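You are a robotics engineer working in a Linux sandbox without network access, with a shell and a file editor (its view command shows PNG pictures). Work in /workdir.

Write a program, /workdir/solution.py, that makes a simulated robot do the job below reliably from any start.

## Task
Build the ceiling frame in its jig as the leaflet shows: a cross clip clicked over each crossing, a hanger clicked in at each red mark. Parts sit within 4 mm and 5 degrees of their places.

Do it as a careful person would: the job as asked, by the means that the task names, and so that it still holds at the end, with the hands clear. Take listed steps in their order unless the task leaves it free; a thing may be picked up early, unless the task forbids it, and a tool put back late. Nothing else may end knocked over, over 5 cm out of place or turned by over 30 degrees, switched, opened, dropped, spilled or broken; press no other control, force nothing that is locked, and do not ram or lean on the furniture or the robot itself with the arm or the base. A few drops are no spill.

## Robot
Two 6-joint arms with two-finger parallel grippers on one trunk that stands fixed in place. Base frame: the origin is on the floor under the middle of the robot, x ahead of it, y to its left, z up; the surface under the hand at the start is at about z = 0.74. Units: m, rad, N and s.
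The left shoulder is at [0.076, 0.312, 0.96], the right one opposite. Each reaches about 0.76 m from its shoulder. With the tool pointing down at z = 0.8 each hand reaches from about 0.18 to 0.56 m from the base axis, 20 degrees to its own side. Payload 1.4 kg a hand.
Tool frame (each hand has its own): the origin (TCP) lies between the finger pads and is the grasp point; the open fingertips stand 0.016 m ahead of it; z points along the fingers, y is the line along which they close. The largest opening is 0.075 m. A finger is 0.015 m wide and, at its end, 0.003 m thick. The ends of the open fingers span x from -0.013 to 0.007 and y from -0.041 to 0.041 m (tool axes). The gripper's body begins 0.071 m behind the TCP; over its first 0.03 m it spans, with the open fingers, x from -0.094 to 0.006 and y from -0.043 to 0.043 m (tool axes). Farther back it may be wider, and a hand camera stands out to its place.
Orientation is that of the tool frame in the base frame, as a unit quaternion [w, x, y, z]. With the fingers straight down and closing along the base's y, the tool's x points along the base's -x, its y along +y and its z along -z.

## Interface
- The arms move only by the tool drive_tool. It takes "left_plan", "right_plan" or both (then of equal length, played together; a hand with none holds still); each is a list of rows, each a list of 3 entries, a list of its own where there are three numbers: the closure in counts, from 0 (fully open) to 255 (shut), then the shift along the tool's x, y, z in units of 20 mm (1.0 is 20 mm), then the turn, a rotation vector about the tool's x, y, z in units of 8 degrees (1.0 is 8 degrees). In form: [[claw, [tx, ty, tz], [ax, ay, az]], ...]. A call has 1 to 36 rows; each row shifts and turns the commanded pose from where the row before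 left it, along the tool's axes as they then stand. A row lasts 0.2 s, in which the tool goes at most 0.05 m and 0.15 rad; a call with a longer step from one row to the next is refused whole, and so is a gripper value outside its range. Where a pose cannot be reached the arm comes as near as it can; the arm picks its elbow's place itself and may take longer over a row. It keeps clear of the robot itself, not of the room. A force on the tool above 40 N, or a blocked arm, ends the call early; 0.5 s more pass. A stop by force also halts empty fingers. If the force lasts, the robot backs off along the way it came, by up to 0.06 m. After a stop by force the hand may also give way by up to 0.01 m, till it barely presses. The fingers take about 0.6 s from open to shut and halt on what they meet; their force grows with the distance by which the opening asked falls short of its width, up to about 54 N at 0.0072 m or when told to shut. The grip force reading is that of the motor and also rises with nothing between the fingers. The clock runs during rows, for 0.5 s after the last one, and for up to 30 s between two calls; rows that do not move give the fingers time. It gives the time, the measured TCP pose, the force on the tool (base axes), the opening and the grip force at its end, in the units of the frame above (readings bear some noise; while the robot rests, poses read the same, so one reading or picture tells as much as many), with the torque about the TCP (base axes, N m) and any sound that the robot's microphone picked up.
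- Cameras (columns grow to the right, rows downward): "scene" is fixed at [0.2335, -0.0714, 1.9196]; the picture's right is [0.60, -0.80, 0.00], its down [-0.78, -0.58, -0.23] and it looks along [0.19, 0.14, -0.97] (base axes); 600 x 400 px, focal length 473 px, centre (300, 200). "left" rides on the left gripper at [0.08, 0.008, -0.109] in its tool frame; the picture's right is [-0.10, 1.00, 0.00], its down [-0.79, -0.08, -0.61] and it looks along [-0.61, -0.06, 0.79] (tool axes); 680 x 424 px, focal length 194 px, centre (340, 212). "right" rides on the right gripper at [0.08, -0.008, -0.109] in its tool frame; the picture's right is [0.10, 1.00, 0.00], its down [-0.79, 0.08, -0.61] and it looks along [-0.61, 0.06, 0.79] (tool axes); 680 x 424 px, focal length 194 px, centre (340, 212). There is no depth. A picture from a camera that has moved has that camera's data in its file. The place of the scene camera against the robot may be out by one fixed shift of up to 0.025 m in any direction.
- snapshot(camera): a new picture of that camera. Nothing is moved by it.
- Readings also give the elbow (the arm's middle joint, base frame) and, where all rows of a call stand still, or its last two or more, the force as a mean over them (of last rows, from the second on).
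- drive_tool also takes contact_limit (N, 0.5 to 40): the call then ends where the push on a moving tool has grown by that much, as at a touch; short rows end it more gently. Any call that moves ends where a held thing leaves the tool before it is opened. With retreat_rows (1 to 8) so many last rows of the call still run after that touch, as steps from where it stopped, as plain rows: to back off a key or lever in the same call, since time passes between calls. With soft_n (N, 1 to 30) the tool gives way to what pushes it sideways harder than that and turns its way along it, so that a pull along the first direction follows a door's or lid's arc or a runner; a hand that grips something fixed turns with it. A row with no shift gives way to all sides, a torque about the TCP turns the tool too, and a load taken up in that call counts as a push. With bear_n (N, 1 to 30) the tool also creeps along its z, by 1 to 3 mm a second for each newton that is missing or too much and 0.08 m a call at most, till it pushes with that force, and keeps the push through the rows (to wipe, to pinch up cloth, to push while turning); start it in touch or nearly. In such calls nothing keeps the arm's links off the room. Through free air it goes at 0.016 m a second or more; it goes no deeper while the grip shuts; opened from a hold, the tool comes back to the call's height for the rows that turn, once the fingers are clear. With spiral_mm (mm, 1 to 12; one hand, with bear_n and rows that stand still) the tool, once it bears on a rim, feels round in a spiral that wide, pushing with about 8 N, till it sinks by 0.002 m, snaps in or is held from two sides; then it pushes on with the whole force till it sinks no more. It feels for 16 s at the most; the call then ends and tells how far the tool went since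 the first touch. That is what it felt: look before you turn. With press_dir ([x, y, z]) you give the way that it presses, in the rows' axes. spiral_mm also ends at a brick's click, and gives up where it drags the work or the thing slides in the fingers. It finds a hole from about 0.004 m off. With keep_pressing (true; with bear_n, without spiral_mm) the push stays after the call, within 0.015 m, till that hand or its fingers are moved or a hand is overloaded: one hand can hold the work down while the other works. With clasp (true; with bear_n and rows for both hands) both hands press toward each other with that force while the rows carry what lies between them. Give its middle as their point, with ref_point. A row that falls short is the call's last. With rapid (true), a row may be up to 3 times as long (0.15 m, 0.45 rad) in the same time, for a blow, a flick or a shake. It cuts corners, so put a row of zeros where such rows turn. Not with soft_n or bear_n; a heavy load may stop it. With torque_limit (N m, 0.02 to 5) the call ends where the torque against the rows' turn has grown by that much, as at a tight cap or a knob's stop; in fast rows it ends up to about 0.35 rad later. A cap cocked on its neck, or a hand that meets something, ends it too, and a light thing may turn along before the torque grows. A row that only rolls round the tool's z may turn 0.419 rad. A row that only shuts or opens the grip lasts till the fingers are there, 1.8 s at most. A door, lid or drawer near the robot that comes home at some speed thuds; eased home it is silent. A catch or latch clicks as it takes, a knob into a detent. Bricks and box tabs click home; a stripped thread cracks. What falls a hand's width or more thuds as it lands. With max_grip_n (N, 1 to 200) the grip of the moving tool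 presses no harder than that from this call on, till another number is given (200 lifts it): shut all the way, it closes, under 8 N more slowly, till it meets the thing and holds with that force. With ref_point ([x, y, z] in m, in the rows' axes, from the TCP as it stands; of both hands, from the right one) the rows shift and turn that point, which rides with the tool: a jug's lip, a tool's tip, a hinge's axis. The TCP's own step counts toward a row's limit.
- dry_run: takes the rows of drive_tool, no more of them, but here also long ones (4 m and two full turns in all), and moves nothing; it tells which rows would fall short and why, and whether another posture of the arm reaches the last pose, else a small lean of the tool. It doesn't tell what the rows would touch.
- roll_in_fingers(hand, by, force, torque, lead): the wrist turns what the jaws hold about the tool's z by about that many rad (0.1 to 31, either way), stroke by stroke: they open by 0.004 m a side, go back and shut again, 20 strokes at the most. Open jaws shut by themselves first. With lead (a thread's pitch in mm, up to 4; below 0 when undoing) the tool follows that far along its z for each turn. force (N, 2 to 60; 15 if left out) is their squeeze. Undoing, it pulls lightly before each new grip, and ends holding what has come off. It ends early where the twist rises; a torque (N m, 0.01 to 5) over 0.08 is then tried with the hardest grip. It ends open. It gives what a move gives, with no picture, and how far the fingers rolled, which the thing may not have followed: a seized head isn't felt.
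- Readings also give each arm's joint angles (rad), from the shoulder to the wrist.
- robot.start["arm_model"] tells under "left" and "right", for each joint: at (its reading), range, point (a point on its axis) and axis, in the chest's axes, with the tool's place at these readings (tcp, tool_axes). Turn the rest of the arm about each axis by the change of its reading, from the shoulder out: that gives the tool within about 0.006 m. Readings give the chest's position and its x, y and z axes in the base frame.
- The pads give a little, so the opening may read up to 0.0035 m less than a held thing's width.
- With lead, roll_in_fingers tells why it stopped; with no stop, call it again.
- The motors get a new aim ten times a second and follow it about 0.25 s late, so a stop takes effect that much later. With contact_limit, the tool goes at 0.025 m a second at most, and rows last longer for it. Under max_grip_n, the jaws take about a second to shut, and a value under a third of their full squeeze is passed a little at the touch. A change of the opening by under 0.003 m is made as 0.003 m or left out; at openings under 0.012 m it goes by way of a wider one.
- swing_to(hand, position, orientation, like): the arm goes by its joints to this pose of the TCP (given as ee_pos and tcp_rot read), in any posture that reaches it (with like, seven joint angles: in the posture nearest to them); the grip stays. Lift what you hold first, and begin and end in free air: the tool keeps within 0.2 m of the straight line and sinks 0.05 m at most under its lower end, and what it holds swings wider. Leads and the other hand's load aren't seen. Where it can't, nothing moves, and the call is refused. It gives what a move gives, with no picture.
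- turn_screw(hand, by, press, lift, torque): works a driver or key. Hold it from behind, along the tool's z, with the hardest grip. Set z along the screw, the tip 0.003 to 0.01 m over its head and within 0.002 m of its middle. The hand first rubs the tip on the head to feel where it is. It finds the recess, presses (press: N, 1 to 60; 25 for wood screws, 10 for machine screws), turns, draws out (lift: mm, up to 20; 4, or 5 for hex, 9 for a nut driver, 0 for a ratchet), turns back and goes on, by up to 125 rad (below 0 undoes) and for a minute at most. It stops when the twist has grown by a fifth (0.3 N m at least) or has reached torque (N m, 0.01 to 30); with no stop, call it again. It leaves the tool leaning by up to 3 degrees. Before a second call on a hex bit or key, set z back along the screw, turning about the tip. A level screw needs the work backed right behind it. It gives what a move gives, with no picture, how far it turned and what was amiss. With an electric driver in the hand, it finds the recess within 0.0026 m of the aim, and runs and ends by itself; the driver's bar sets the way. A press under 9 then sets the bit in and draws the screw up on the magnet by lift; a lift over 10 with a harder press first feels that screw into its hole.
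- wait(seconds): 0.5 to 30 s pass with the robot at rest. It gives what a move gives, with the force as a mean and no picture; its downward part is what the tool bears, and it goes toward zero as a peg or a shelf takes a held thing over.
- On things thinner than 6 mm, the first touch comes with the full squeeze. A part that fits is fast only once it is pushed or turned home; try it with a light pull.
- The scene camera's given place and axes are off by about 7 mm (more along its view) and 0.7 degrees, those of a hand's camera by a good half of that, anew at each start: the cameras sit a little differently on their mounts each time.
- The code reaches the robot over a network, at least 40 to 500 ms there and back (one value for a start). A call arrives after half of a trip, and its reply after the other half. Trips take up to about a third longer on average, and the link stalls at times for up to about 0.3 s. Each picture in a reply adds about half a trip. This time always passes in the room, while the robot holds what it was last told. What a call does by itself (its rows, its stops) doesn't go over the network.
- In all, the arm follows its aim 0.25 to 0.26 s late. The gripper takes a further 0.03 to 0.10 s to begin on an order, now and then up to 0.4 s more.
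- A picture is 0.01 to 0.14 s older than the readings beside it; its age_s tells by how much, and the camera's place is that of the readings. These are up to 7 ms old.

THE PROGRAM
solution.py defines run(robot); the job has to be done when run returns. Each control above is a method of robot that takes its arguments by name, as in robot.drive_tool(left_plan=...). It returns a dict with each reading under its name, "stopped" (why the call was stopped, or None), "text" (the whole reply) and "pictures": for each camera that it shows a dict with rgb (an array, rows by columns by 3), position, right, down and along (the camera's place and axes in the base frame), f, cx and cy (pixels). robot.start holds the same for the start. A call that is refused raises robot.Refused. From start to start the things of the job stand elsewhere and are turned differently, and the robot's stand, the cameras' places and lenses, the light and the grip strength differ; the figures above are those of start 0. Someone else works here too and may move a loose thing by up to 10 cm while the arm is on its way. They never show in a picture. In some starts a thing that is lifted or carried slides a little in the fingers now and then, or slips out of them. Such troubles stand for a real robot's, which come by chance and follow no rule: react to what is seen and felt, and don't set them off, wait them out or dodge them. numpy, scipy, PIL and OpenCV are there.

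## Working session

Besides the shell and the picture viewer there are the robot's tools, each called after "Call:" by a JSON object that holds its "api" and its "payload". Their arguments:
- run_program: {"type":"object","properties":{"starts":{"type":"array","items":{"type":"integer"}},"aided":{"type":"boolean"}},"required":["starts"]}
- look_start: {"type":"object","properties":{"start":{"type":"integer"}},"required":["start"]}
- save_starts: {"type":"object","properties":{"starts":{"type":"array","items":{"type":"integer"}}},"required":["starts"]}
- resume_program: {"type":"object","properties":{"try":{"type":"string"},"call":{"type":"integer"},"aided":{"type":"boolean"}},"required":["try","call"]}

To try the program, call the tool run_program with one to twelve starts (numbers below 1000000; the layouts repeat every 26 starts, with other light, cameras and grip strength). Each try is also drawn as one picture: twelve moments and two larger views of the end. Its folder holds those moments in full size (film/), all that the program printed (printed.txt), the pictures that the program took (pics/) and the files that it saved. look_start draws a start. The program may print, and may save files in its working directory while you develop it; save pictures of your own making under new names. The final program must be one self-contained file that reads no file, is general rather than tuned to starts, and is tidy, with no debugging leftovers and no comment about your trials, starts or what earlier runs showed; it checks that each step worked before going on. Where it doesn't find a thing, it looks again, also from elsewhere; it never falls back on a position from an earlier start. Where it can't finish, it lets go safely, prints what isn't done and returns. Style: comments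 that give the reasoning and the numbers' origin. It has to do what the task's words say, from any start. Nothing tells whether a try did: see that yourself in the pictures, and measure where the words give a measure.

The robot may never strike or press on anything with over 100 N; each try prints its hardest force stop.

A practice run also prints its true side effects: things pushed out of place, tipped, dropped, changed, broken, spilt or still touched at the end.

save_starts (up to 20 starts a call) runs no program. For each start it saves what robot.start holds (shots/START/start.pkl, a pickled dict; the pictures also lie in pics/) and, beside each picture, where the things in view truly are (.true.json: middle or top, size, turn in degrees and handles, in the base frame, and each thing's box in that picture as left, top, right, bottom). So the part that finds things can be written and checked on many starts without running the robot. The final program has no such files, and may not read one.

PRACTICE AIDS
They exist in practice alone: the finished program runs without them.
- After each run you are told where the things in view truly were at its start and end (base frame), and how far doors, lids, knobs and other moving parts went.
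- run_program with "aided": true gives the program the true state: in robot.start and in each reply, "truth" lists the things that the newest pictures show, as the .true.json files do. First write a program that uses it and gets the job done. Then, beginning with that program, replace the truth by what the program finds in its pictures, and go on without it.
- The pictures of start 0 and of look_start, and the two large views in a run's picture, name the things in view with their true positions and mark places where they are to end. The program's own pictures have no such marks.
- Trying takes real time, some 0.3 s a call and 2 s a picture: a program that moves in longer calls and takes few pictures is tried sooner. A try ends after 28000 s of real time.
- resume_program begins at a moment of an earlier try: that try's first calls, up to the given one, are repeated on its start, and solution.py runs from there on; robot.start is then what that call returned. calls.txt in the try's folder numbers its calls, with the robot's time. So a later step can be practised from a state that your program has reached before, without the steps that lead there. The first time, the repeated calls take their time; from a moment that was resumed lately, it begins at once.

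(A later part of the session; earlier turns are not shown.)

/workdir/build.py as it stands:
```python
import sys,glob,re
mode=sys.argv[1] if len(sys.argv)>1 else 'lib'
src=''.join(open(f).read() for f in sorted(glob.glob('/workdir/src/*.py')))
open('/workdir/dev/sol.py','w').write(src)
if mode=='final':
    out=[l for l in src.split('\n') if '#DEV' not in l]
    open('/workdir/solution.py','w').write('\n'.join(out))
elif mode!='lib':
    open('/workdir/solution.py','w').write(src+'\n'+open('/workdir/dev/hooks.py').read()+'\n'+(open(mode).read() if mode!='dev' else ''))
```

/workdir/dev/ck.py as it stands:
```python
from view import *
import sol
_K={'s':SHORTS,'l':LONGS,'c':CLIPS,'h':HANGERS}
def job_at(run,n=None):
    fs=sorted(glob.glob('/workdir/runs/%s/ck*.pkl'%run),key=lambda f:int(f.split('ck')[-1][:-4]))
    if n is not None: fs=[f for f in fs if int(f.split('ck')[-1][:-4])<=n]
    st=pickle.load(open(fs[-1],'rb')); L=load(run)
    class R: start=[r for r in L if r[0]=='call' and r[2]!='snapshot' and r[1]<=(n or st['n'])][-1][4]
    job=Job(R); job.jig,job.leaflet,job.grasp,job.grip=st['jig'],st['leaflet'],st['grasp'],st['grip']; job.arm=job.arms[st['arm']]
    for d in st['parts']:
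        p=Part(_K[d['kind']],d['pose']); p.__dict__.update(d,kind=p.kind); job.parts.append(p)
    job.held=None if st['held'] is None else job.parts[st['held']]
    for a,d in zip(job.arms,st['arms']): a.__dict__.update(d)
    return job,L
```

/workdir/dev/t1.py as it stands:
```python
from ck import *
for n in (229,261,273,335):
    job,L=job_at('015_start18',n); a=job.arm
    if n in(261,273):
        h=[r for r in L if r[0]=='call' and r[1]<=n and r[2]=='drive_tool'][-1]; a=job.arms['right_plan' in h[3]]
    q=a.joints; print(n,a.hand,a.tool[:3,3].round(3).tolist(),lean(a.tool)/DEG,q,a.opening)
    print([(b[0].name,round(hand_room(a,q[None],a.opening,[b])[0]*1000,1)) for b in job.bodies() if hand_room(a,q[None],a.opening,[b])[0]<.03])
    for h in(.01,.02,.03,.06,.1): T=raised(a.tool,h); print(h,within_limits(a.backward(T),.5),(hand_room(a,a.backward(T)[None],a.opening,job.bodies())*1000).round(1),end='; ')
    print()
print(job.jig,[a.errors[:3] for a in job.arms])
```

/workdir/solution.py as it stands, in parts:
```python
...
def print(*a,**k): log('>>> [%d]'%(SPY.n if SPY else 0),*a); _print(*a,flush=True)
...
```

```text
1 [0.44 0.08] 15 21s 23 sL0>0 sL7>7 sL7>7 lR7>7 lR30>30 cL30>30 cL30>30 cL37>37 cR45~45 cR7>7 cR45*~45 cL14>14 RAKEl40:[0.67 0.04][-0.05  0.13] cL30>30 hR36~59 hL0>0 hR50~45 hR22>22 hR43~52 hR0>0 hR6_5 hL43~52 hL0>0
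2 [0.44 0.12] 15 23s 23 sL0>0 sL7>7 sL7>7 lR14>14 lL22>22 cL30>30 cL30>30 cL37>37 cL37>37 cR52~52 cL7>7 cR52*~52 cL14>14 hR50~45 hL7>7 hR43~52 hL14>14 hR1_1 hL43~52 hL0>0 RAKEr20:[ 0.64 -0.28][-0.16  0.  ] hR36~59 hL7>7
3 [0.34 0.08] 15 17s 19 sL0>0 sL7>7 sL7>7 lR0>0 lR7>7 cL0>0 cL0>0 cL14>14 cR7>7 cR14>14 cL22>22 hR50~45 hR7>7 hR36~59 hL0>0 hR50~45 hR0>0 hR36~59 hR7>7
4 [0.39 0.03] 15 23s 22 sL0>0 sL7>7 sL7>7 lR0>0 lR7>7 cL14>14 cR22>22 cR22>22 cL30>30 cL30>30 cL37>37 hR20~75 hR7>7 hR1_1 hL50~45 hL0>0 hR1_1 hR35~59 hR0>0 hR6_5 hL50~45 hL0>0
5 [0.44 0.03] 15 29s 23 sL0>0 sL7>7 sL14>14 lR0>0 lR14>14 cR22>22 cL22>22 cL30>30 cL37>37 cR37~37 cR0>0 RAKEr40:[ 0.68 -0.11][-0.1  -0.12] cR52~52 cL0>0 hR50~45 hR14>14 hR20~75 hL7>7 hR36~59 hR0>0 hR1_1 hR43~52 hL0>0
6 [0.44 0.12] 15 29s 23 sL0>0 sL7>7 RAKEl40:[0.6  0.62][-0.14 -0.08] sL7>7 lR14>14 lR37>37 cL22>22 cR30>30 cL37>37 cL37>37 cL37>37 RAKEr40:[ 0.67 -0.02][-0.1  -0.12] cR14~14 cL0>0 hR50~45 hL7>7 hR36~59 hL14>14 hR36~59 hR7>7 hR1_1 hL50~45 hL0>0
7 [0.39 0.18] 15 21s 21 sL0>0 sL7>7 sL7>7 lL7>7 lL22>22 cL7>7 cL22>22 cL7>7 cL22>22 cL30>30 cR37~37 cL0>0 hL50~45 hL0>0 hR36~59 hL0>0 hR36~59 hL0>0 hR16_16 hL50~45 hL0>0
8 [0.44 0.12] 15 22s 23 sL0>0 sL7>7 sL7>7 lR14>14 lR37>37 cL30>30 cL30>30 cL37>37 cR45~45 cL14>14 cL37*~37 cL0>0 cL45*~45 cL14>14 hR0~0 hL7>7 hR36~59 hL14>14 hR28~67 hR7>7 hR1_1 hL36~59 hL0>0
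9 [0.34 0.08] 15 20s 20 sL0>0 sL7>7 sL7>7 lR0>0 lR7>7 cL0>0 cL7>7 cL7>7 cL22>22 cR22>22 cL30>30 hR43~52 hR7>7 hR28~67 hL7>7 hR36~59 hR0>0 hR1_1 hR35~59 hR7>7
10 [0.44 0.12] 15 22s 23 sL0>0 sL7>7 sL7>7 lR14>14 lR37>37 cL22>22 cL22>22 cL22>22 cL37~37 cL0>0 cR45~45 cL7>7 RAKEr59:[ 0.78 -0.1 ][-0.12 -0.1 ] cR30>30 hR37~37 hL7>7 hR50~45 hL14>14 hR28~67 hR7>7 hR1_1 hL43~52 hL0>0
11 [0.44 0.03] 15 27s 23 sL0>0 sL7>7 sL14>14 lR0>0 lR14>14 cR30>30 cL30>30 cL30>30 cL52~52 cL0>0 cR37~37 cR0>0 RAKEl40:[0.67 0.01][-0.05  0.15] cL30>30 hR43~52 hR14>14 hR36~59 hL7>7 hR28~67 hR0>0 hR39_39 hR35~59 hL0>0
12 [0.39 0.03] 15 22s 20 sL0>0 sL7>7 sL7>7 lR0>0 lR7>7 cL7>7 cL22>22 cL22>22 cR22>22 cR22>22 cR30>30 hR36~59 hR7>7 hR36~59 hL0>0 hR36~59 hR0>0 hR9_8 hR35~59 hR7>7
import 1.1 [276, 272, 531, 1173]
13 [ 0.39 -0.03] 15 17s 20 sL0>0 sL7>7 sL14>14 lR0>0 lR0>0 cL14>14 cR22>22 cR22>22 cR22>22 cL30>30 cL30>30 hR0>0 hR50~45 hR14>14 hR1_1 hR50~45 hR0>0 RAKEr29:[ 0.69 -0.44][-0.16  0.03] hR36~59 hR0>0
14 [0.39 0.03] 15 25s 22 sL0>0 sL7>7 sL7>7 lR0>0 lR7>7 cL7>7 cR22>22 cL22>22 cL22>22 cR37>37 cR45~45 cL0>0 hR36~59 hR7>7 hR28~67 hL0>0 hR1_1 hR50~45 hR0>0 hR16_16 hR35~59 hR7>7
15 [0.34 0.03] 15 19s 20 sL0>0 sL7>7 sL7>7 lR0>0 lR0>0 cL0>0 cL7>7 cL7>7 cR7>7 cR14>14 cL22>22 hR50~45 hR0>0 hR43~52 hL0>0 hR36~59 hR0>0 hR1_1 hR50~45 hR0>0
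16 [0.44 0.12] 15 17s 21 sL0>0 sL7>7 sL7>7 lR14>14 lR37>37 cL30>30 cL30>30 cL37>37 cL45~45 cL0>0 cR37*~37 cL7>7 cL37>37 hR36~59 hL14>14 hR36~59 hL7>7 hR50~45 hR7>7 hR50~45 hL0>0
17 [0.39 0.18] 15 17s 21 sL0>0 sL7>7 sL7>7 lL7>7 lR14>14 cL14>14 cL7>7 cL22>22 cL30>30 cL37>37 cR45~45 cL0>0 hR43~52 hL0>0 hR36~59 hL0>0 hR50~45 hL0>0 hR1_1 hL36~59 hL0>0
18 [0.34 0.08] 15 15s 18 sL0>0 sL7>7 sL7>7 lR0>0 lR7>7 cL7>7 cR14>14 cL14>14 cR22>22 cL22>22 cL30>30 hR7>7 hR36~59 hL7>7 hR50~45 hR0>0 hR36~59 hR7>7
19 [0.39 0.08] 15 17s 19 sL0>0 sL7>7 sL7>7 lR0>0 lR14>14 cL14>14 cL7>7 cL30>30 cL22>22 cR30>30 cR30>30 hR22>22 hR43~52 hL0>0 hR36~59 hR0>0 hR1_1 hL50~45 hL0>0
20 [ 0.44 -0.03] 15 25s 22 sL0>0 sL7>7 sL22>22 lR0>0 lR14>14 cL14>14 cR30>30 cL37>37 cR37>37 cR37>37 cL37~37 cL0>0 hR50~45 hR7>7 hR28~67 hL14>14 hR9_8 hR35~59 hL0>0 hR39_39 hR35~59 hR0>0
21 [0.44 0.12] 15 24s 23 sL0>0 sL7>7 sL7>7 lR14>14 lR37>37 cL30>30 cL37>37 cL37>37 cR45~45 cL7>7 cR45~45 cL14>14 cL37*~37 cL14>14 hR43~52 hL7>7 hR43~52 hL7>7 hR13~82 hR7>7 hR31_31 hR35~59 hL7>7
22 [0.34 0.08] 15 19s 19 sL0>0 sL7>7 sL7>7 lR0>0 lR7>7 cL0>0 cL7>7 cL14>14 cR7>7 cR22>22 cL22>22 hR7>7 hR36~59 hL7>7 hR28~67 hR0>0 hR1_1 hL50~45 hL0>0
23 [0.39 0.08] 15 19s 19 sL0>0 sL7>7 sL7>7 lR0>0 lR14>14 cL14>14 cL14>14 cL14>14 cR22>22 cR30>30 cL30>30 hR36~59 hL0>0 hR36~59 hR7>7 hR28~67 hR0>0 hR20~75 hL0>0
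24 [0.34 0.03] 15 20s 19 sL0>0 sL7>7 sL7>7 lR0>0 lR0>0 cL0>0 cL7>7 cL14>14 cR14>14 cR22>22 cR30>30 hR50~45 hR0>0 hR36~59 hL0>0 hR36~59 hR0>0 hR28~67 hR0>0
25 [0.39 0.08] 15 21s 20 sL0>0 sL7>7 sL7>7 lR0>0 lR14>14 cL14>14 cL14>14 cL22>22 cL30>30 cR22>22 cR37~37 cL14>14 hR50~45 hR7>7 hR36~59 hL0>0 hR43~52 hR0>0 hR28~67 hR14>14
```

```bash
cd /workdir && python build.py dev && wc -l solution.py && cd dev && export OMP_NUM_THREADS=1 OPENBLAS_NUM_THREADS=1 && /usr/bin/time -v python t_det.py 015_start18 015_start22 2>&1 | grep -v "^   \|^\s[A-LN-Z]\|Major\|Minor" | cut -c1-200; python -c "
import ast;ast.parse(open('/workdir/solution.py').read());print('ok')"
```

```text
1796 solution.py
bash: line 117: /usr/bin/time: No such file or directory
ok
```

```bash
cd /workdir/dev && export OMP_NUM_THREADS=1 OPENBLAS_NUM_THREADS=1 && echo "import resource; print(resource.getrusage(0).ru_maxrss/1024,'MB')" > /tmp/tail.py && cat t_det.py /tmp/tail.py > t1.py && python t1.py 015_start18 015_start22 2>&1 | cut -c1-200 | awk '/^   /{printf "%s ", $(NF-4+0)=="" ? "" : ""; n=split($0,a," "); for(i=1;i<=n;i++) if(a[i] ~ /^0\.[0-9][0-9]$/){printf "%s ", a[i+1]; break}; next} {print}'
```

```text
015_start18 20 leaflet [ 0.3   0.    0.   -0.    0.    0.03] 0.4s
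 0.76  0.80  0.67  0.73  0.65  0.54  0.67  0.60  0.62  0.59  0.48  0.60  0.52  0.60  0.58  0.36  0.58  0.55  0.37  0.68  0.58  0.59  0.49  0.39  0.61 long channel 12.8s ERR [2, 1]
 0.83  0.85  0.82 short channel 5.1s ERR [1, 3, 2]
 0.79  0.76  0.77  0.70  0.74  0.71  0.47  0.58  0.49  0.45  0.37  0.40  0.44  0.71  0.41  0.46  0.47  0.43 clip 4.5s ERR [4, 2, 2, 1, 2, 1]
 0.83  0.63  0.71  0.65  0.59  0.58  0.52  0.54  0.52  0.32  0.43  0.39  0.53  0.52  0.57  0.50  0.52  0.49  0.38  0.34  0.30  0.31 hanger 13.1s ERR [112, 3, 1, 2]
015_start22 20 leaflet [ 0.28 -0.03  0.   -0.    0.    0.08] 0.4s
 0.80  0.85 long channel 6.6s ERR [1, 1]
 0.75  0.80  0.67  0.69  0.51  0.63  0.52  0.58  0.66  0.49  0.49  0.62  0.39  0.58  0.45  0.60  0.61  0.39  0.42  0.43  0.39  0.42  0.39  0.46  0.40 short channel 8.4s ERR [1, 2, 1]
 0.67  0.78  0.81  0.72  0.72  0.70  0.43  0.48  0.39  0.40  0.43 clip 3.3s ERR [4, 2, 3, 1, 1, 1]
 0.83  0.78  0.75  0.62  0.72  0.63  0.52  0.52  0.27  0.58  0.29  0.34  0.32  0.37  0.35  0.30 hanger 11.6s ERR [1, 1, 4, 2]
438.046875 MB
```

Call:
{"api": "run_program", "payload": {"starts": [1,2,3,6,7,10,15,22], "aided": true}}

```text
start 1: the program ran to its end; ended at 1485 s after 730 calls; force stops 0; side effects: none; picture: runs/016_start1/film.png
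truly, at the start (base frame, m): short ceiling channel middle [0.5, 0.309, 0.749], turned 176.0 degrees; short ceiling channel middle [0.446, 0.419, 0.749], turned 171.0 degrees; short ceiling channel middle [0.486, 0.548, 0.749], turned -169.0 degrees; long ceiling channel middle [0.444, -0.178, 0.749], turned 2.0 degrees; long ceiling channel middle [0.47, -0.272, 0.749], turned -3.0 degrees; gold cross clip middle [0.635, 0.448, 0.755], turned 87.0 degrees; gold cross clip middle [0.622, 0.22, 0.755], turned -53.0 degrees; gold cross clip middle [0.641, 0.112, 0.755], turned -2.0 degrees; gold cross clip middle [0.668, 0.04, 0.755], turned 20.0 degrees; gold cross clip middle [0.658, -0.035, 0.755], turned -127.0 degrees; gold cross clip middle [0.671, -0.132, 0.755], turned -41.0 degrees; ceiling hanger middle [0.282, -0.384, 0.753], turned -106.0 degrees; ceiling hanger middle [0.374, -0.397, 0.753], turned 88.0 degrees; ceiling hanger middle [0.456, -0.397, 0.753], turned 22.0 degrees; ceiling hanger middle [0.681, -0.377, 0.753], turned 129.0 degrees
truly, at the end (base frame, m): short ceiling channel middle [0.436, -0.05, 0.761], turned 180.0 degrees; short ceiling channel middle [0.436, 0.075, 0.761], turned -180.0 degrees; short ceiling channel middle [0.435, 0.2, 0.761], turned -180.0 degrees; long ceiling channel middle [0.496, 0.076, 0.779], turned 90.0 degrees; long ceiling channel middle [0.376, 0.076, 0.779], turned 90.0 degrees; gold cross clip middle [0.376, -0.05, 0.775], turned 0.0 degrees; gold cross clip middle [0.376, 0.075, 0.775], turned -180.0 degrees; gold cross clip middle [0.375, 0.2, 0.775], turned 0.0 degrees; gold cross clip middle [0.496, 0.075, 0.775], turned 180.0 degrees; gold cross clip middle [0.495, 0.201, 0.775], turned 180.0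 degrees; gold cross clip middle [0.496, -0.05, 0.775], turned 0.0 degrees; ceiling hanger middle [0.495, 0.138, 0.825], turned -90.0 degrees; ceiling hanger middle [0.376, 0.013, 0.825], turned -90.0 degrees; ceiling hanger middle [0.376, 0.138, 0.825], turned -90.0 degrees; ceiling hanger middle [0.496, 0.013, 0.825], turned 90.0 degrees
Trouble: row 3 steps farther than a row can; nothing moved
Trouble: a clip has slid in the fingers
Trouble: a clip has slid in the fingers
Trouble: a clip does not go in
Trouble: a clip does not go in
Trouble: a hanger has slid in the fingers
Trouble: a hanger is not where it was

start 2: the program ran to its end; ended at 6532 s after 2740 calls; force stops 2, the hardest at 40 N; side effects: none; picture: runs/016_start2/film.png
truly, at the start (base frame, m): short ceiling channel middle [0.414, 0.39, 0.749], turned -1.0 degrees; short ceiling channel middle [0.451, 0.46, 0.749], turned 0.0 degrees; short ceiling channel middle [0.423, 0.627, 0.749], turned -69.0 degrees; long ceiling channel middle [0.452, -0.11, 0.749], turned 1.0 degrees; long ceiling channel middle [0.451, -0.2, 0.749], turned -2.0 degrees; gold cross clip middle [0.646, 0.379, 0.755], turned 11.0 degrees; gold cross clip middle [0.671, 0.265, 0.755], turned -2.0 degrees; gold cross clip middle [0.67, 0.162, 0.755], turned 167.0 degrees; gold cross clip middle [0.631, 0.069, 0.755], turned 98.0 degrees; gold cross clip middle [0.648, -0.012, 0.755], turned 79.0 degrees; gold cross clip middle [0.701, -0.141, 0.755], turned -53.0 degrees; ceiling hanger middle [0.353, -0.312, 0.753], turned 149.0 degrees; ceiling hanger middle [0.457, -0.354, 0.753], turned -147.0 degrees; ceiling hanger middle [0.496, -0.28, 0.753], turned 10.0 degrees; ceiling hanger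 middle [0.635, -0.331, 0.753], turned -100.0 degrees
truly, at the end (base frame, m): short ceiling channel middle [0.435, 0.0, 0.761], turned 0.0 degrees; short ceiling channel middle [0.435, 0.125, 0.761], turned 0.0 degrees; short ceiling channel middle [0.435, 0.25, 0.761], turned 180.0 degrees; long ceiling channel middle [0.495, 0.125, 0.779], turned -90.0 degrees; long ceiling channel middle [0.375, 0.126, 0.779], turned 90.0 degrees; gold cross clip middle [0.495, 0.0, 0.775], turned -1.0 degrees; gold cross clip middle [0.375, 0.25, 0.775], turned 0.0 degrees; gold cross clip middle [0.375, 0.0, 0.775], turned -180.0 degrees; gold cross clip middle [0.495, 0.25, 0.775], turned 180.0 degrees; gold cross clip middle [0.495, 0.125, 0.775], turned -180.0 degrees; gold cross clip middle [0.375, 0.125, 0.775], turned 180.0 degrees; ceiling hanger middle [0.495, 0.063, 0.825], turned -89.0 degrees; ceiling hanger middle [0.495, 0.188, 0.825], turned -90.0 degrees; ceiling hanger middle [0.375, 0.063, 0.825], turned 90.0 degrees; ceiling hanger middle [0.638, -0.329, 0.753], turned -101.0 degrees
Trouble: a clip has slid in the fingers
Trouble: a clip is not where it was
Trouble: a clip has slid in the fingers
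Trouble: a clip is not where it was
Trouble: a clip has slid in the fingers
Trouble: a clip has slid in the fingers
Trouble: a clip has slid in the fingers
Trouble: a clip is not where it was
Trouble: a clip does not go in
Trouble: a clip has slid in the fingers
Trouble: a clip has slid in the fingers
Trouble: a clip is not where it was
Trouble: a clip has slid in the fingers
Trouble: a clip is not where it was
Trouble: a clip is not where it was
Trouble: a clip has slid in the fingers
Trouble: a clip is not where it was
Trouble: a clip has slid in the fingers
Trouble: a clip is not where it was
Trouble: a clip is not where it was
Trouble: the fingers did not close on a clip
Trouble: a clip does not go in
Trouble: a clip has slid in the fingers
Trouble: a clip is not where it was
Trouble: a clip is not where it was
Trouble: a clip is not where it was
Trouble: a hanger does not go in
Trouble: stopped in row 16 (right hand): the force on the tool passed its limit at 40 N (the readings are from after the stop); the commanded pose is now the measured one
Trouble: stopped in row 16 (right hand): the force on the tool passed its limit at 40 N (the readings are from after the stop); the commanded pose is now the measured one

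start 3: the program ran to its end; ended at 1212 s after 691 calls; force stops 1, the hardest at 40 N; side effects: none; picture: runs/016_start3/film.png
truly, at the start (base frame, m): short ceiling channel middle [0.384, 0.348, 0.749], turned 3.0 degrees; short ceiling channel middle [0.329, 0.44, 0.749], turned 178.0 degrees; short ceiling channel middle [0.316, 0.593, 0.749], turned 165.0 degrees; long ceiling channel middle [0.365, -0.175, 0.749], turned -1.0 degrees; long ceiling channel middle [0.441, -0.252, 0.749], turned 176.0 degrees; gold cross clip middle [0.6, 0.407, 0.755], turned 171.0 degrees; gold cross clip middle [0.543, 0.233, 0.755], turned 2.0 degrees; gold cross clip middle [0.515, 0.173, 0.755], turned -18.0 degrees; gold cross clip middle [0.519, 0.027, 0.755], turned -93.0 degrees; gold cross clip middle [0.53, -0.061, 0.755], turned 0.0 degrees; gold cross clip middle [0.535, -0.125, 0.755], turned 5.0 degrees; ceiling hanger middle [0.286, -0.35, 0.753], turned -138.0 degrees; ceiling hanger middle [0.272, -0.458, 0.753], turned -52.0 degrees; ceiling hanger middle [0.369, -0.436, 0.753], turned 97.0 degrees; ceiling hanger middle [0.587, -0.375, 0.753], turned 141.0 degrees
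truly, at the end (base frame, m): short ceiling channel middle [0.334, 0.2, 0.761], turned 0.0 degrees; short ceiling channel middle [0.334, -0.049, 0.761], turned 180.0 degrees; short ceiling channel middle [0.334, 0.075, 0.761], turned -180.0 degrees; long ceiling channel middle [0.274, 0.076, 0.779], turned 90.0 degrees; long ceiling channel middle [0.394, 0.075, 0.779], turned -90.0 degrees; gold cross clip middle [0.274, 0.2, 0.775], turned 180.0 degrees; gold cross clip middle [0.274, -0.049, 0.775], turned -1.0 degrees; gold cross clip middle [0.274, 0.075, 0.775], turned 0.0 degrees; gold cross clip middle [0.394, 0.2, 0.775], turned 180.0 degrees; gold cross clip middle [0.394, 0.075, 0.775], turned 1.0 degrees; ceiling hanger middle [0.274, 0.013, 0.825], turned -91.0 degrees; ceiling hanger middle [0.274, 0.138, 0.825], turned -91.0 degrees; ceiling hanger middle [0.395, 0.138, 0.825], turned -90.0 degrees; ceiling hanger middle [0.394, 0.013, 0.825], turned -91.0 degrees
Trouble: a short channel is not where it was
Trouble: a clip is not where it was
Trouble: a clip has slid in the fingers
Trouble: a clip is not where it was
Trouble: the fingers did not close on a hanger
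Trouble: stopped in row 2 (right hand): the force on the tool passed its limit at 40 N (the readings are from after the stop); the commanded pose is now the measured one
Trouble: a hanger has slid in the fingers
Trouble: stopped in row 5 (right hand): the held thing left the tool; the commanded pose is now the measured one

start 6: the program ran to its end; ended at 5822 s after 2738 calls; force stops 0; side effects: none; picture: runs/016_start6/film.png
truly, at the start (base frame, m): short ceiling channel middle [0.428, 0.387, 0.749], turned 2.0 degrees; short ceiling channel middle [0.438, 0.457, 0.749], turned -1.0 degrees; short ceiling channel middle [0.605, 0.622, 0.749], turned 116.0 degrees; long ceiling channel middle [0.495, -0.134, 0.749], turned -3.0 degrees; long ceiling channel middle [0.437, -0.214, 0.749], turned 3.0 degrees; gold cross clip middle [0.665, 0.344, 0.755], turned -114.0 degrees; gold cross clip middle [0.623, 0.245, 0.755], turned -87.0 degrees; gold cross clip middle [0.669, 0.182, 0.755], turned 3.0 degrees; gold cross clip middle [0.641, 0.091, 0.755], turned 53.0 degrees; gold cross clip middle [0.674, -0.021, 0.755], turned 10.0 degrees; gold cross clip middle [0.594, -0.054, 0.755], turned -100.0 degrees; ceiling hanger middle [0.31, -0.307, 0.753], turned -150.0 degrees; ceiling hanger middle [0.315, -0.382, 0.753], turned -99.0 degrees; ceiling hanger middle [0.448, -0.358, 0.753], turned 76.0 degrees; ceiling hanger middle [0.551, -0.326, 0.753], turned 159.0 degrees
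truly, at the end (base frame, m): short ceiling channel middle [0.435, 0.251, 0.761], turned 0.0 degrees; short ceiling channel middle [0.435, 0.126, 0.761], turned 0.0 degrees; short ceiling channel middle [0.435, 0.001, 0.761], turned 0.0 degrees; long ceiling channel middle [0.494, 0.125, 0.779], turned -90.0 degrees; long ceiling channel middle [0.436, -0.158, 0.749], turned -13.0 degrees; gold cross clip middle [0.495, 0.251, 0.775], turned -180.0 degrees; gold cross clip middle [0.495, 0.126, 0.775], turned 0.0 degrees; gold cross clip middle [0.375, 0.001, 0.775], turned 0.0 degrees; gold cross clip middle [0.375, 0.126, 0.775], turned 0.0 degrees; gold cross clip middle [0.495, 0.001, 0.775], turned 180.0 degrees; gold cross clip middle [0.375, 0.251, 0.775], turned 180.0 degrees; ceiling hanger middle [0.43, -0.152, 0.761], turned 90.0 degrees; ceiling hanger middle [0.321, -0.173, 0.766], turned -103.0 degrees; ceiling hanger middle [0.494, 0.188, 0.825], turned 90.0 degrees; ceiling hanger middle [0.457, 0.434, 0.792], turned 34.0 degrees
Trouble: a clip has slid in the fingers
Trouble: a clip has slid in the fingers
Trouble: a clip does not go in
Trouble: stopped in row 15 (left hand): the held thing left the tool; the commanded pose is now the measured one
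Trouble: a clip does not go in
Trouble: a clip does not go in
Trouble: a clip does not go in
Trouble: a clip does not go in
Trouble: a clip does not go in
Trouble: a clip does not go in
Trouble: a clip does not go in
Trouble: a clip does not go in
Trouble: a clip does not go in
Trouble: a clip has slid in the fingers
Trouble: a clip is not where it was
Trouble: a clip has slid in the fingers
Trouble: a clip does not go in
Trouble: a clip does not go in
Trouble: a clip does not go in
Trouble: a clip does not go in
Trouble: a clip does not go in
Trouble: a clip does not go in
Trouble: a clip does not go in
Trouble: a clip does not go in
Trouble: a clip does not go in
Trouble: a clip does not go in
Trouble: stopped in row 4 (right hand): the held thing left the tool; the commanded pose is now the measured one
Trouble: a clip does not go in
Trouble: a clip does not go in
Trouble: a clip does not go in
Trouble: a clip has slid in the fingers
Trouble: a clip is not where it was
Trouble: a clip is not where it was
Trouble: a clip has slid in the fingers
Trouble: a clip has slid in the fingers
Trouble: a clip is not where it was
Trouble: a clip is not where it was
Trouble: a clip is not where it was
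Trouble: a clip has slid in the fingers
Trouble: a clip is not where it was
Trouble: a clip is not where it was
Trouble: a hanger is not where it was
Trouble: a clip is not where it was
Trouble: a clip is not where it was
Trouble: a clip is not where it was
Trouble: a clip is not where it was
Trouble: a clip is not where it was
Trouble: a clip has slid in the fingers
Trouble: a clip has slid in the fingers
Trouble: a clip is not where it was
Trouble: a clip has slid in the fingers
Trouble: a clip has slid in the fingers
Trouble: a clip has slid in the fingers
Trouble: a hanger is not where it was
Trouble: no room for the planned grip
Trouble: a hanger is not where it was
Trouble: a hanger is not where it was
Trouble: a hanger is not where it was
Trouble: a hanger is not where it was
Trouble: the fingers did not close on a hanger
Trouble: a hanger does not go in

start 7: the program ran to its end; ended at 1057 s after 580 calls; force stops 0; side effects: none; picture: runs/016_start7/film.png
truly, at the start (base frame, m): short ceiling channel middle [0.384, 0.431, 0.749], turned 1.0 degrees; short ceiling channel middle [0.391, 0.508, 0.749], turned 5.0 degrees; short ceiling channel middle [0.377, 0.662, 0.749], turned -41.0 degrees; long ceiling channel middle [0.414, -0.061, 0.749], turned 3.0 degrees; long ceiling channel middle [0.392, -0.15, 0.749], turned 1.0 degrees; gold cross clip middle [0.568, 0.435, 0.755], turned -144.0 degrees; gold cross clip middle [0.601, 0.36, 0.755], turned -85.0 degrees; gold cross clip middle [0.615, 0.282, 0.755], turned 21.0 degrees; gold cross clip middle [0.598, 0.212, 0.755], turned -164.0 degrees; gold cross clip middle [0.605, 0.107, 0.755], turned 39.0 degrees; gold cross clip middle [0.643, -0.137, 0.755], turned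 -62.0 degrees; ceiling hanger middle [0.316, -0.315, 0.753], turned -99.0 degrees; ceiling hanger middle [0.378, -0.274, 0.753], turned 88.0 degrees; ceiling hanger middle [0.452, -0.252, 0.753], turned 82.0 degrees; ceiling hanger middle [0.585, -0.25, 0.753], turned -16.0 degrees
truly, at the end (base frame, m): short ceiling channel middle [0.384, 0.051, 0.761], turned 0.0 degrees; short ceiling channel middle [0.384, 0.176, 0.761], turned 0.0 degrees; short ceiling channel middle [0.384, 0.3, 0.761], turned -180.0 degrees; long ceiling channel middle [0.324, 0.175, 0.779], turned -90.0 degrees; long ceiling channel middle [0.444, 0.175, 0.779], turned -90.0 degrees; gold cross clip middle [0.324, 0.051, 0.775], turned 180.0 degrees; gold cross clip middle [0.324, 0.176, 0.775], turned 180.0 degrees; gold cross clip middle [0.444, 0.176, 0.775], turned 180.0 degrees; gold cross clip middle [0.324, 0.3, 0.775], turned -180.0 degrees; gold cross clip middle [0.444, 0.051, 0.775], turned -1.0 degrees; gold cross clip middle [0.444, 0.301, 0.775], turned -180.0 degrees; ceiling hanger middle [0.444, 0.237, 0.825], turned -90.0 degrees; ceiling hanger middle [0.444, 0.112, 0.825], turned 91.0 degrees; ceiling hanger middle [0.324, 0.112, 0.825], turned 90.0 degrees; ceiling hanger middle [0.324, 0.237, 0.825], turned 90.0 degrees
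Trouble: a hanger does not go in

start 10: the program ran to its end; ended at 1429 s after 784 calls; force stops 0; side effects: none; picture: runs/016_start10/film.png
truly, at the start (base frame, m): short ceiling channel middle [0.418, 0.375, 0.749], turned 2.0 degrees; short ceiling channel middle [0.459, 0.488, 0.749], turned 4.0 degrees; short ceiling channel middle [0.447, 0.638, 0.749], turned 38.0 degrees; long ceiling channel middle [0.458, -0.118, 0.749], turned 2.0 degrees; long ceiling channel middle [0.44, -0.213, 0.749], turned 3.0 degrees; gold cross clip middle [0.613, 0.395, 0.755], turned 53.0 degrees; gold cross clip middle [0.634, 0.246, 0.755], turned 164.0 degrees; gold cross clip middle [0.622, 0.172, 0.755], turned 0.0 degrees; gold cross clip middle [0.655, 0.04, 0.755], turned 172.0 degrees; gold cross clip middle [0.657, -0.028, 0.755], turned 44.0 degrees; gold cross clip middle [0.785, -0.103, 0.755], turned -103.0 degrees; ceiling hanger middle [0.322, -0.334, 0.753], turned 162.0 degrees; ceiling hanger middle [0.465, -0.308, 0.753], turned -18.0 degrees; ceiling hanger middle [0.568, -0.346, 0.753], turned 131.0 degrees; ceiling hanger middle [0.664, -0.276, 0.792], turned -117.0 degrees
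truly, at the end (base frame, m): short ceiling channel middle [0.435, 0.25, 0.761], turned 0.0 degrees; short ceiling channel middle [0.435, 0.0, 0.761], turned 0.0 degrees; short ceiling channel middle [0.435, 0.126, 0.761], turned 0.0 degrees; long ceiling channel middle [0.495, 0.125, 0.779], turned 90.0 degrees; long ceiling channel middle [0.375, 0.124, 0.779], turned 90.0 degrees; gold cross clip middle [0.375, 0.0, 0.775], turned 0.0 degrees; gold cross clip middle [0.375, 0.25, 0.775], turned 180.0 degrees; gold cross clip middle [0.375, 0.126, 0.775], turned -1.0 degrees; gold cross clip middle [0.495, 0.126, 0.775], turned 0.0 degrees; gold cross clip middle [0.495, 0.249, 0.775], turned -1.0 degrees; gold cross clip middle [0.785, -0.103, 0.755], turned -103.0 degrees; ceiling hanger middle [0.322, -0.334, 0.753], turned 162.0 degrees; ceiling hanger middle [0.465, -0.308, 0.753], turned -18.0 degrees; ceiling hanger middle [0.568, -0.346, 0.753], turned 131.0 degrees; ceiling hanger middle [0.664, -0.276, 0.792], turned -117.0 degrees
Trouble: stopped in row 5 (left hand): the held thing left the tool; the commanded pose is now the measured one
Trouble: a short channel is not where it was
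Trouble: a long channel does not go in
Trouble: a clip is not where it was
Trouble: stopped in row 7 (left hand): the held thing left the tool; the commanded pose is now the measured one
Trouble: a long channel is not where it was
Trouble: a clip is not where it was
Trouble: the fingers did not close on a clip
Trouble: the fingers did not close on a clip
Trouble: a clip is not where it was
Trouble: a clip does not go in
Trouble: a clip is out of reach
Trouble: a clip is out of reach
Trouble: a clip is out of reach
Trouble: a clip is out of reach
Trouble: a clip is out of reach
Trouble: a clip is out of reach
Trouble: a clip is out of reach
Trouble: a clip is out of reach
Trouble: a clip is out of reach
Trouble: a clip is out of reach

start 15: the program ran to its end; ended at 233 s after 92 calls; force stops 0; side effects: cf short3 is still touched; picture: runs/016_start15/film.png
truly, at the start (base frame, m): short ceiling channel middle [0.347, 0.273, 0.749], turned 3.0 degrees; short ceiling channel middle [0.421, 0.38, 0.749], turned -4.0 degrees; short ceiling channel middle [0.492, 0.47, 0.749], turned -176.0 degrees; long ceiling channel middle [0.369, -0.233, 0.749], turned -1.0 degrees; long ceiling channel middle [0.457, -0.33, 0.749], turned -4.0 degrees; gold cross clip middle [0.539, 0.256, 0.755], turned -56.0 degrees; gold cross clip middle [0.528, 0.185, 0.755], turned 10.0 degrees; gold cross clip middle [0.525, 0.127, 0.755], turned -2.0 degrees; gold cross clip middle [0.524, -0.018, 0.755], turned -3.0 degrees; gold cross clip middle [0.508, -0.098, 0.755], turned -15.0 degrees; gold cross clip middle [0.576, -0.166, 0.755], turned -5.0 degrees; ceiling hanger middle [0.214, -0.441, 0.753], turned 131.0 degrees; ceiling hanger middle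 [0.32, -0.444, 0.753], turned 32.0 degrees; ceiling hanger middle [0.392, -0.492, 0.753], turned -121.0 degrees; ceiling hanger middle [0.523, -0.49, 0.753], turned -132.0 degrees
truly, at the end (base frame, m): short ceiling channel middle [0.347, 0.273, 0.749], turned 3.0 degrees; short ceiling channel middle [0.336, 0.025, 0.761], turned 0.0 degrees; short ceiling channel middle [0.235, 0.536, 0.948], turned -129.0 degrees; long ceiling channel middle [0.369, -0.233, 0.749], turned -1.0 degrees; long ceiling channel middle [0.457, -0.33, 0.749], turned -4.0 degrees; gold cross clip middle [0.539, 0.256, 0.755], turned -56.0 degrees; gold cross clip middle [0.528, 0.185, 0.755], turned 10.0 degrees; gold cross clip middle [0.525, 0.127, 0.755], turned -2.0 degrees; gold cross clip middle [0.524, -0.018, 0.755], turned -3.0 degrees; gold cross clip middle [0.508, -0.098, 0.755], turned -15.0 degrees; gold cross clip middle [0.576, -0.166, 0.755], turned -5.0 degrees; ceiling hanger middle [0.214, -0.441, 0.753], turned 131.0 degrees; ceiling hanger middle [0.32, -0.444, 0.753], turned 32.0 degrees; ceiling hanger middle [0.392, -0.492, 0.753], turned -121.0 degrees; ceiling hanger middle [0.523, -0.49, 0.753], turned -132.0 degrees
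Trouble: no place for the held short channel
Trouble: no place for the held short channel
Trouble: no place for the held short channel
Trouble: no place for the held short channel
Trouble: no place for the held short channel
Trouble: no place for the held short channel
Trouble: no place for the held short channel
Trouble: no place for the held short channel
Trouble: no place for the held short channel
Trouble: no place for the held short channel

start 22: the program ran to its end; ended at 1441 s after 703 calls; force stops 0; side effects: cf clip4 is still touched; picture: runs/016_start22/film.png
truly, at the start (base frame, m): short ceiling channel middle [0.319, 0.311, 0.749], turned 3.0 degrees; short ceiling channel middle [0.311, 0.405, 0.749], turned -4.0 degrees; short ceiling channel middle [0.374, 0.55, 0.749], turned -159.0 degrees; long ceiling channel middle [0.346, -0.185, 0.749], turned -1.0 degrees; long ceiling channel middle [0.365, -0.257, 0.749], turned 1.0 degrees; gold cross clip middle [0.537, 0.304, 0.755], turned 5.0 degrees; gold cross clip middle [0.53, 0.207, 0.755], turned -140.0 degrees; gold cross clip middle [0.563, 0.125, 0.755], turned -100.0 degrees; gold cross clip middle [0.533, 0.038, 0.755], turned 3.0 degrees; gold cross clip middle [0.543, -0.065, 0.755], turned -8.0 degrees; gold cross clip middle [0.532, -0.121, 0.755], turned 3.0 degrees; ceiling hanger middle [0.234, -0.338, 0.753], turned 179.0 degrees; ceiling hanger middle [0.325, -0.34, 0.792], turned -94.0 degrees; ceiling hanger middle [0.419, -0.435, 0.753], turned -84.0 degrees; ceiling hanger middle [0.405, -0.336, 0.753], turned -44.0 degrees; leaflet middle [0.708, 0.042, 0.873], turned -87.0 degrees
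truly, at the end (base frame, m): short ceiling channel middle [0.335, 0.201, 0.761], turned 0.0 degrees; short ceiling channel middle [0.335, 0.076, 0.761], turned 0.0 degrees; short ceiling channel middle [0.334, -0.05, 0.761], turned -180.0 degrees; long ceiling channel middle [0.275, 0.076, 0.779], turned 90.0 degrees; long ceiling channel middle [0.395, 0.076, 0.779], turned 90.0 degrees; gold cross clip middle [0.274, -0.05, 0.775], turned -1.0 degrees; gold cross clip middle [0.327, 0.431, 0.755], turned -93.0 degrees; gold cross clip middle [0.275, 0.2, 0.775], turned 0.0 degrees; gold cross clip middle [0.245, 0.514, 0.96], turned -43.0 degrees; gold cross clip middle [0.207, -0.215, 0.755], turned -53.0 degrees; gold cross clip middle [0.275, 0.076, 0.775], turned 0.0 degrees; ceiling hanger middle [0.234, -0.338, 0.753], turned 179.0 degrees; ceiling hanger middle [0.325, -0.34, 0.792], turned -94.0 degrees; ceiling hanger middle [0.419, -0.435, 0.753], turned -84.0 degrees; ceiling hanger middle [0.405, -0.336, 0.753], turned -44.0 degrees
Trouble: a long channel does not go in
Trouble: a clip has slid in the fingers
Trouble: a clip is not where it was
Trouble: a clip is not where it was
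Trouble: a clip does not go in
Trouble: a clip is not where it was
Trouble: a clip does not go in
Trouble: a clip has slid in the fingers
Trouble: a clip is not where it was
Trouble: a clip has slid in the fingers
Trouble: a clip is not where it was
Trouble: a clip is not where it was
Trouble: a clip has slid in the fingers
Trouble: no place for the held clip
Trouble: no place for the held clip
Trouble: no place for the held clip
Trouble: no place for the held clip
Trouble: no place for the held clip
Trouble: no place for the held clip
Trouble: no place for the held clip
Trouble: no place for the held clip
```

```bash
cd /workdir && cat > dev/lg.sh <<'E'
#!/bin/bash
# lg.sh RUN from to [pattern to drop]  : compact log between call numbers
awk -v a=$2 -v b=$3 '{ if (match($0,/(#|call |\[)[0-9]+[] ]/)) { s=substr($0,RSTART,RLENGTH); gsub(/[^0-9]/,"",s); if ($0 ~ /^ *#|^==|^>>>|rim|light|^   F |^   \[/) n=s+0 } if (n>=a && n<=b) print }' /workdir/runs/$1/dev.txt | grep -v "^   [a-z]* \?[a-z]* 0\.[0-9][0-9] 0\.[0-9][0-9] " | grep -v "${4:-observe jig}" | sed -e 's/  */ /g' -e 's/\[ /[/g' -e 's/ \]/]/g' -e 's/real .*MB)//' -e 's/channel//' -e 's/sight_//' | cut -c1-170
E
chmod +x dev/lg.sh; for s in 1 2 3 6 7 10 15 22; do grep "== call" runs/016_start$s/dev.txt | tail -1; done; dev/lg.sh 016_start15 48 95 xxxx
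```

```text
== call 721 t 1466 real 2643 (calls 2433 cpu 169, 333 MB): advanced, seated 15/15
== call 2739 t 6522 real 9755 (calls 8417 cpu 1288, 282 MB): advanced, seated 14/15
== call 683 t 1193 real 2288 (calls 2108 cpu 156, 282 MB): advanced, seated 15/15
== call 2737 t 5817 real 10678 (calls 9923 cpu 701, 299 MB): advanced, seated 12/14
== call 572 t 1037 real 1927 (calls 1764 cpu 114, 282 MB): advanced, seated 15/15
== call 783 t 1421 real 2458 (calls 2159 cpu 253, 299 MB): surveyed, seated 10/15
== call 69 t 145 real 273 (calls 196 cpu 39, 282 MB): advanced, seated 1/15
== call 680 t 1390 real 2486 (calls 2272 cpu 172, 279 MB): found again, seated 8/15
 #49 observe jig sc 0.85 seen 0.60 odd 1.6 [-0.5 1.6 -1.7] [0.2 0.2 0.]
== call 49 t 85 : surveyed, seated 0/15
 truth err [('l', 13), ('l', 8), ('s', 20), ('s', 23), ('s', 22), ('c', 13), ('c', 12), ('c', 3), ('c', 6), ('c', 17), ('c', 8), ('h', 15), ('h', 14), ('h', 17), ('h', 14
picking short  left [0.44, 0.39, 0.749] lean 0 [40. 0. 12.]
 #52 observe jig sc 0.84 seen 0.23 odd 3.5 [-2.3 3.1 -1.9] [0.4 0.3 -0.]
 #52 part short  sc 0.94 seen 0.63 odd 1.1 [0.9 -3.3 0.5] [-0.2 0. 0.]
 #52 part short  sc 0.86 seen 0.48 odd 1.5 [0.1 -1. -1.1] [-0.1 -0. 0.1]
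 #52 part short  sc 0.82 seen 0.28 odd 2.0 [1.3 -3.4 -0.2] [0.3 -0. 0.2]
 #54 observe jig sc 0.84 seen 0.20 odd 1.1 [0.2 0.7 -1.3] [0.2 -0. -0.1]
 #54 part short  sc 0.93 seen 0.54 odd 0.9 [-0. -0.8 0.1] [-0.2 -0.2 0.1]
 #58 observe jig sc 0.84 seen 0.24 odd 1.9 [-0.1 0.1 0.3] [0.2 0.3 0.1]
 #58 held short  sc 0.92 seen 0.46 odd 0.7 [0.7 -0.1 0.3] [-0.5 0.2 0.2]
picked 0.0465 [1.8 -0.2 -1.3 -0.2 -0.2 -0.1]
to seat [0. 0. 12.] up 1.0 lean 0
 #60 observe jig sc 0.83 seen 0.32 odd 3.4 [-1.2 -0.9 1.9] [-0.4 0.3 0.]
 #60 held short  sc 0.90 seen 0.48 odd 0.6 [-0.5 -0. -2.2] [-0.4 2.3 0.1]
 aim [-3.1 0.7 0.8 -0.2 2.5 -0.3] worst 3.4 6.1 seat [0. 0.]
 #62 observe jig sc 0.82 seen 0.32 odd 1.2 [-0. 0.9 -0.8] [0.1 0. -0.]
 #62 held short  sc 0.91 seen 0.48 odd 0.3 [-0.2 0.1 -0.1] [0.2 0.1 0.]
 aim [-0.8 0.1 0. 0.1 0.1 0.3] worst 1.2 0.3 seat [0. 0.]
== call 62 t 134 : aimed, seated 0/15
 rim 10 [63] [0.1 0.1 0.6] [0.2 0.2 0.] F [0.1 -0.7 0.] M [-0.01 -0.31 -0.02] 0.0465
 light [64] [0.2 -0. 0.2] [0.2 0.1 0.] F [1.5 -0.7 2.9] M [-0.06 0.04 0.01] 0.0465
 #65 observe jig sc 0.81 seen 0.32 odd 1.3 [0.8 0.5 0.] [-0. 0. 0.2]
 #65 held short  sc 0.91 seen 0.47 odd 0.2 [0.2 0. 0.4] [0.1 -0.4 0.]
 seen [-0.4 -0.5 0.7 0.3 -0.3 -0.2] 1.0 1.4
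 #69 observe jig sc 0.82 seen 0.32 odd 0.5 [0.1 0.3 0.4] [-0. -0. -0.]
 #69 part short  sc 0.92 seen 0.59 odd 0.8 [-0. -0.4 0.1] [-0.2 0.1 -0.2]
 inspect [0.8 0.3]
== call 69 t 145 : advanced, seated 1/15
picking short  left [0.515, 0.476, 0.749] lean 8 [-60. 0. 12.]
 #72 observe jig sc 0.82 seen 0.06 odd 2.4 [0.2 2.3 -2.9] [0.2 -0.1 0.1]
 #72 part short  sc 0.91 seen 0.65 odd 1.7 [1.2 -0.8 1.5] [-0.1 0. -0.4]
 #75 observe jig sc 0.82 seen 0.04 odd 2.2 [-0.8 1.5 -2.8] [0.2 0. -0.]
 #75 part short  sc 0.90 seen 0.54 odd 1.3 [-1. 0.9 -0.6] [-0.3 -0.1 0.2]
 #79 observe jig sc 0.81 seen 0.06 odd 2.2 [-0.6 1.7 -2.7] [0.2 0. -0.]
 #79 held short  sc 0.84 seen 0.46 odd 1.7 [0.4 -0.6 0.2] [-1.1 -0.1 0.3]
picked 0.0467 [-1.7 0.2 -2.7 1.1 0.6 -0.]
>>> [79] Trouble: no place for the held short 
>>> [81] Trouble: no place for the held short 
>>> [83] Trouble: no place for the held short 
>>> [85] Trouble: no place for the held short 
>>> [86] Trouble: no place for the held short 
>>> [87] Trouble: no place for the held short 
>>> [88] Trouble: no place for the held short 
>>> [89] Trouble: no place for the held short 
>>> [90] Trouble: no place for the held short 
>>> [91] Trouble: no place for the held short 
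```

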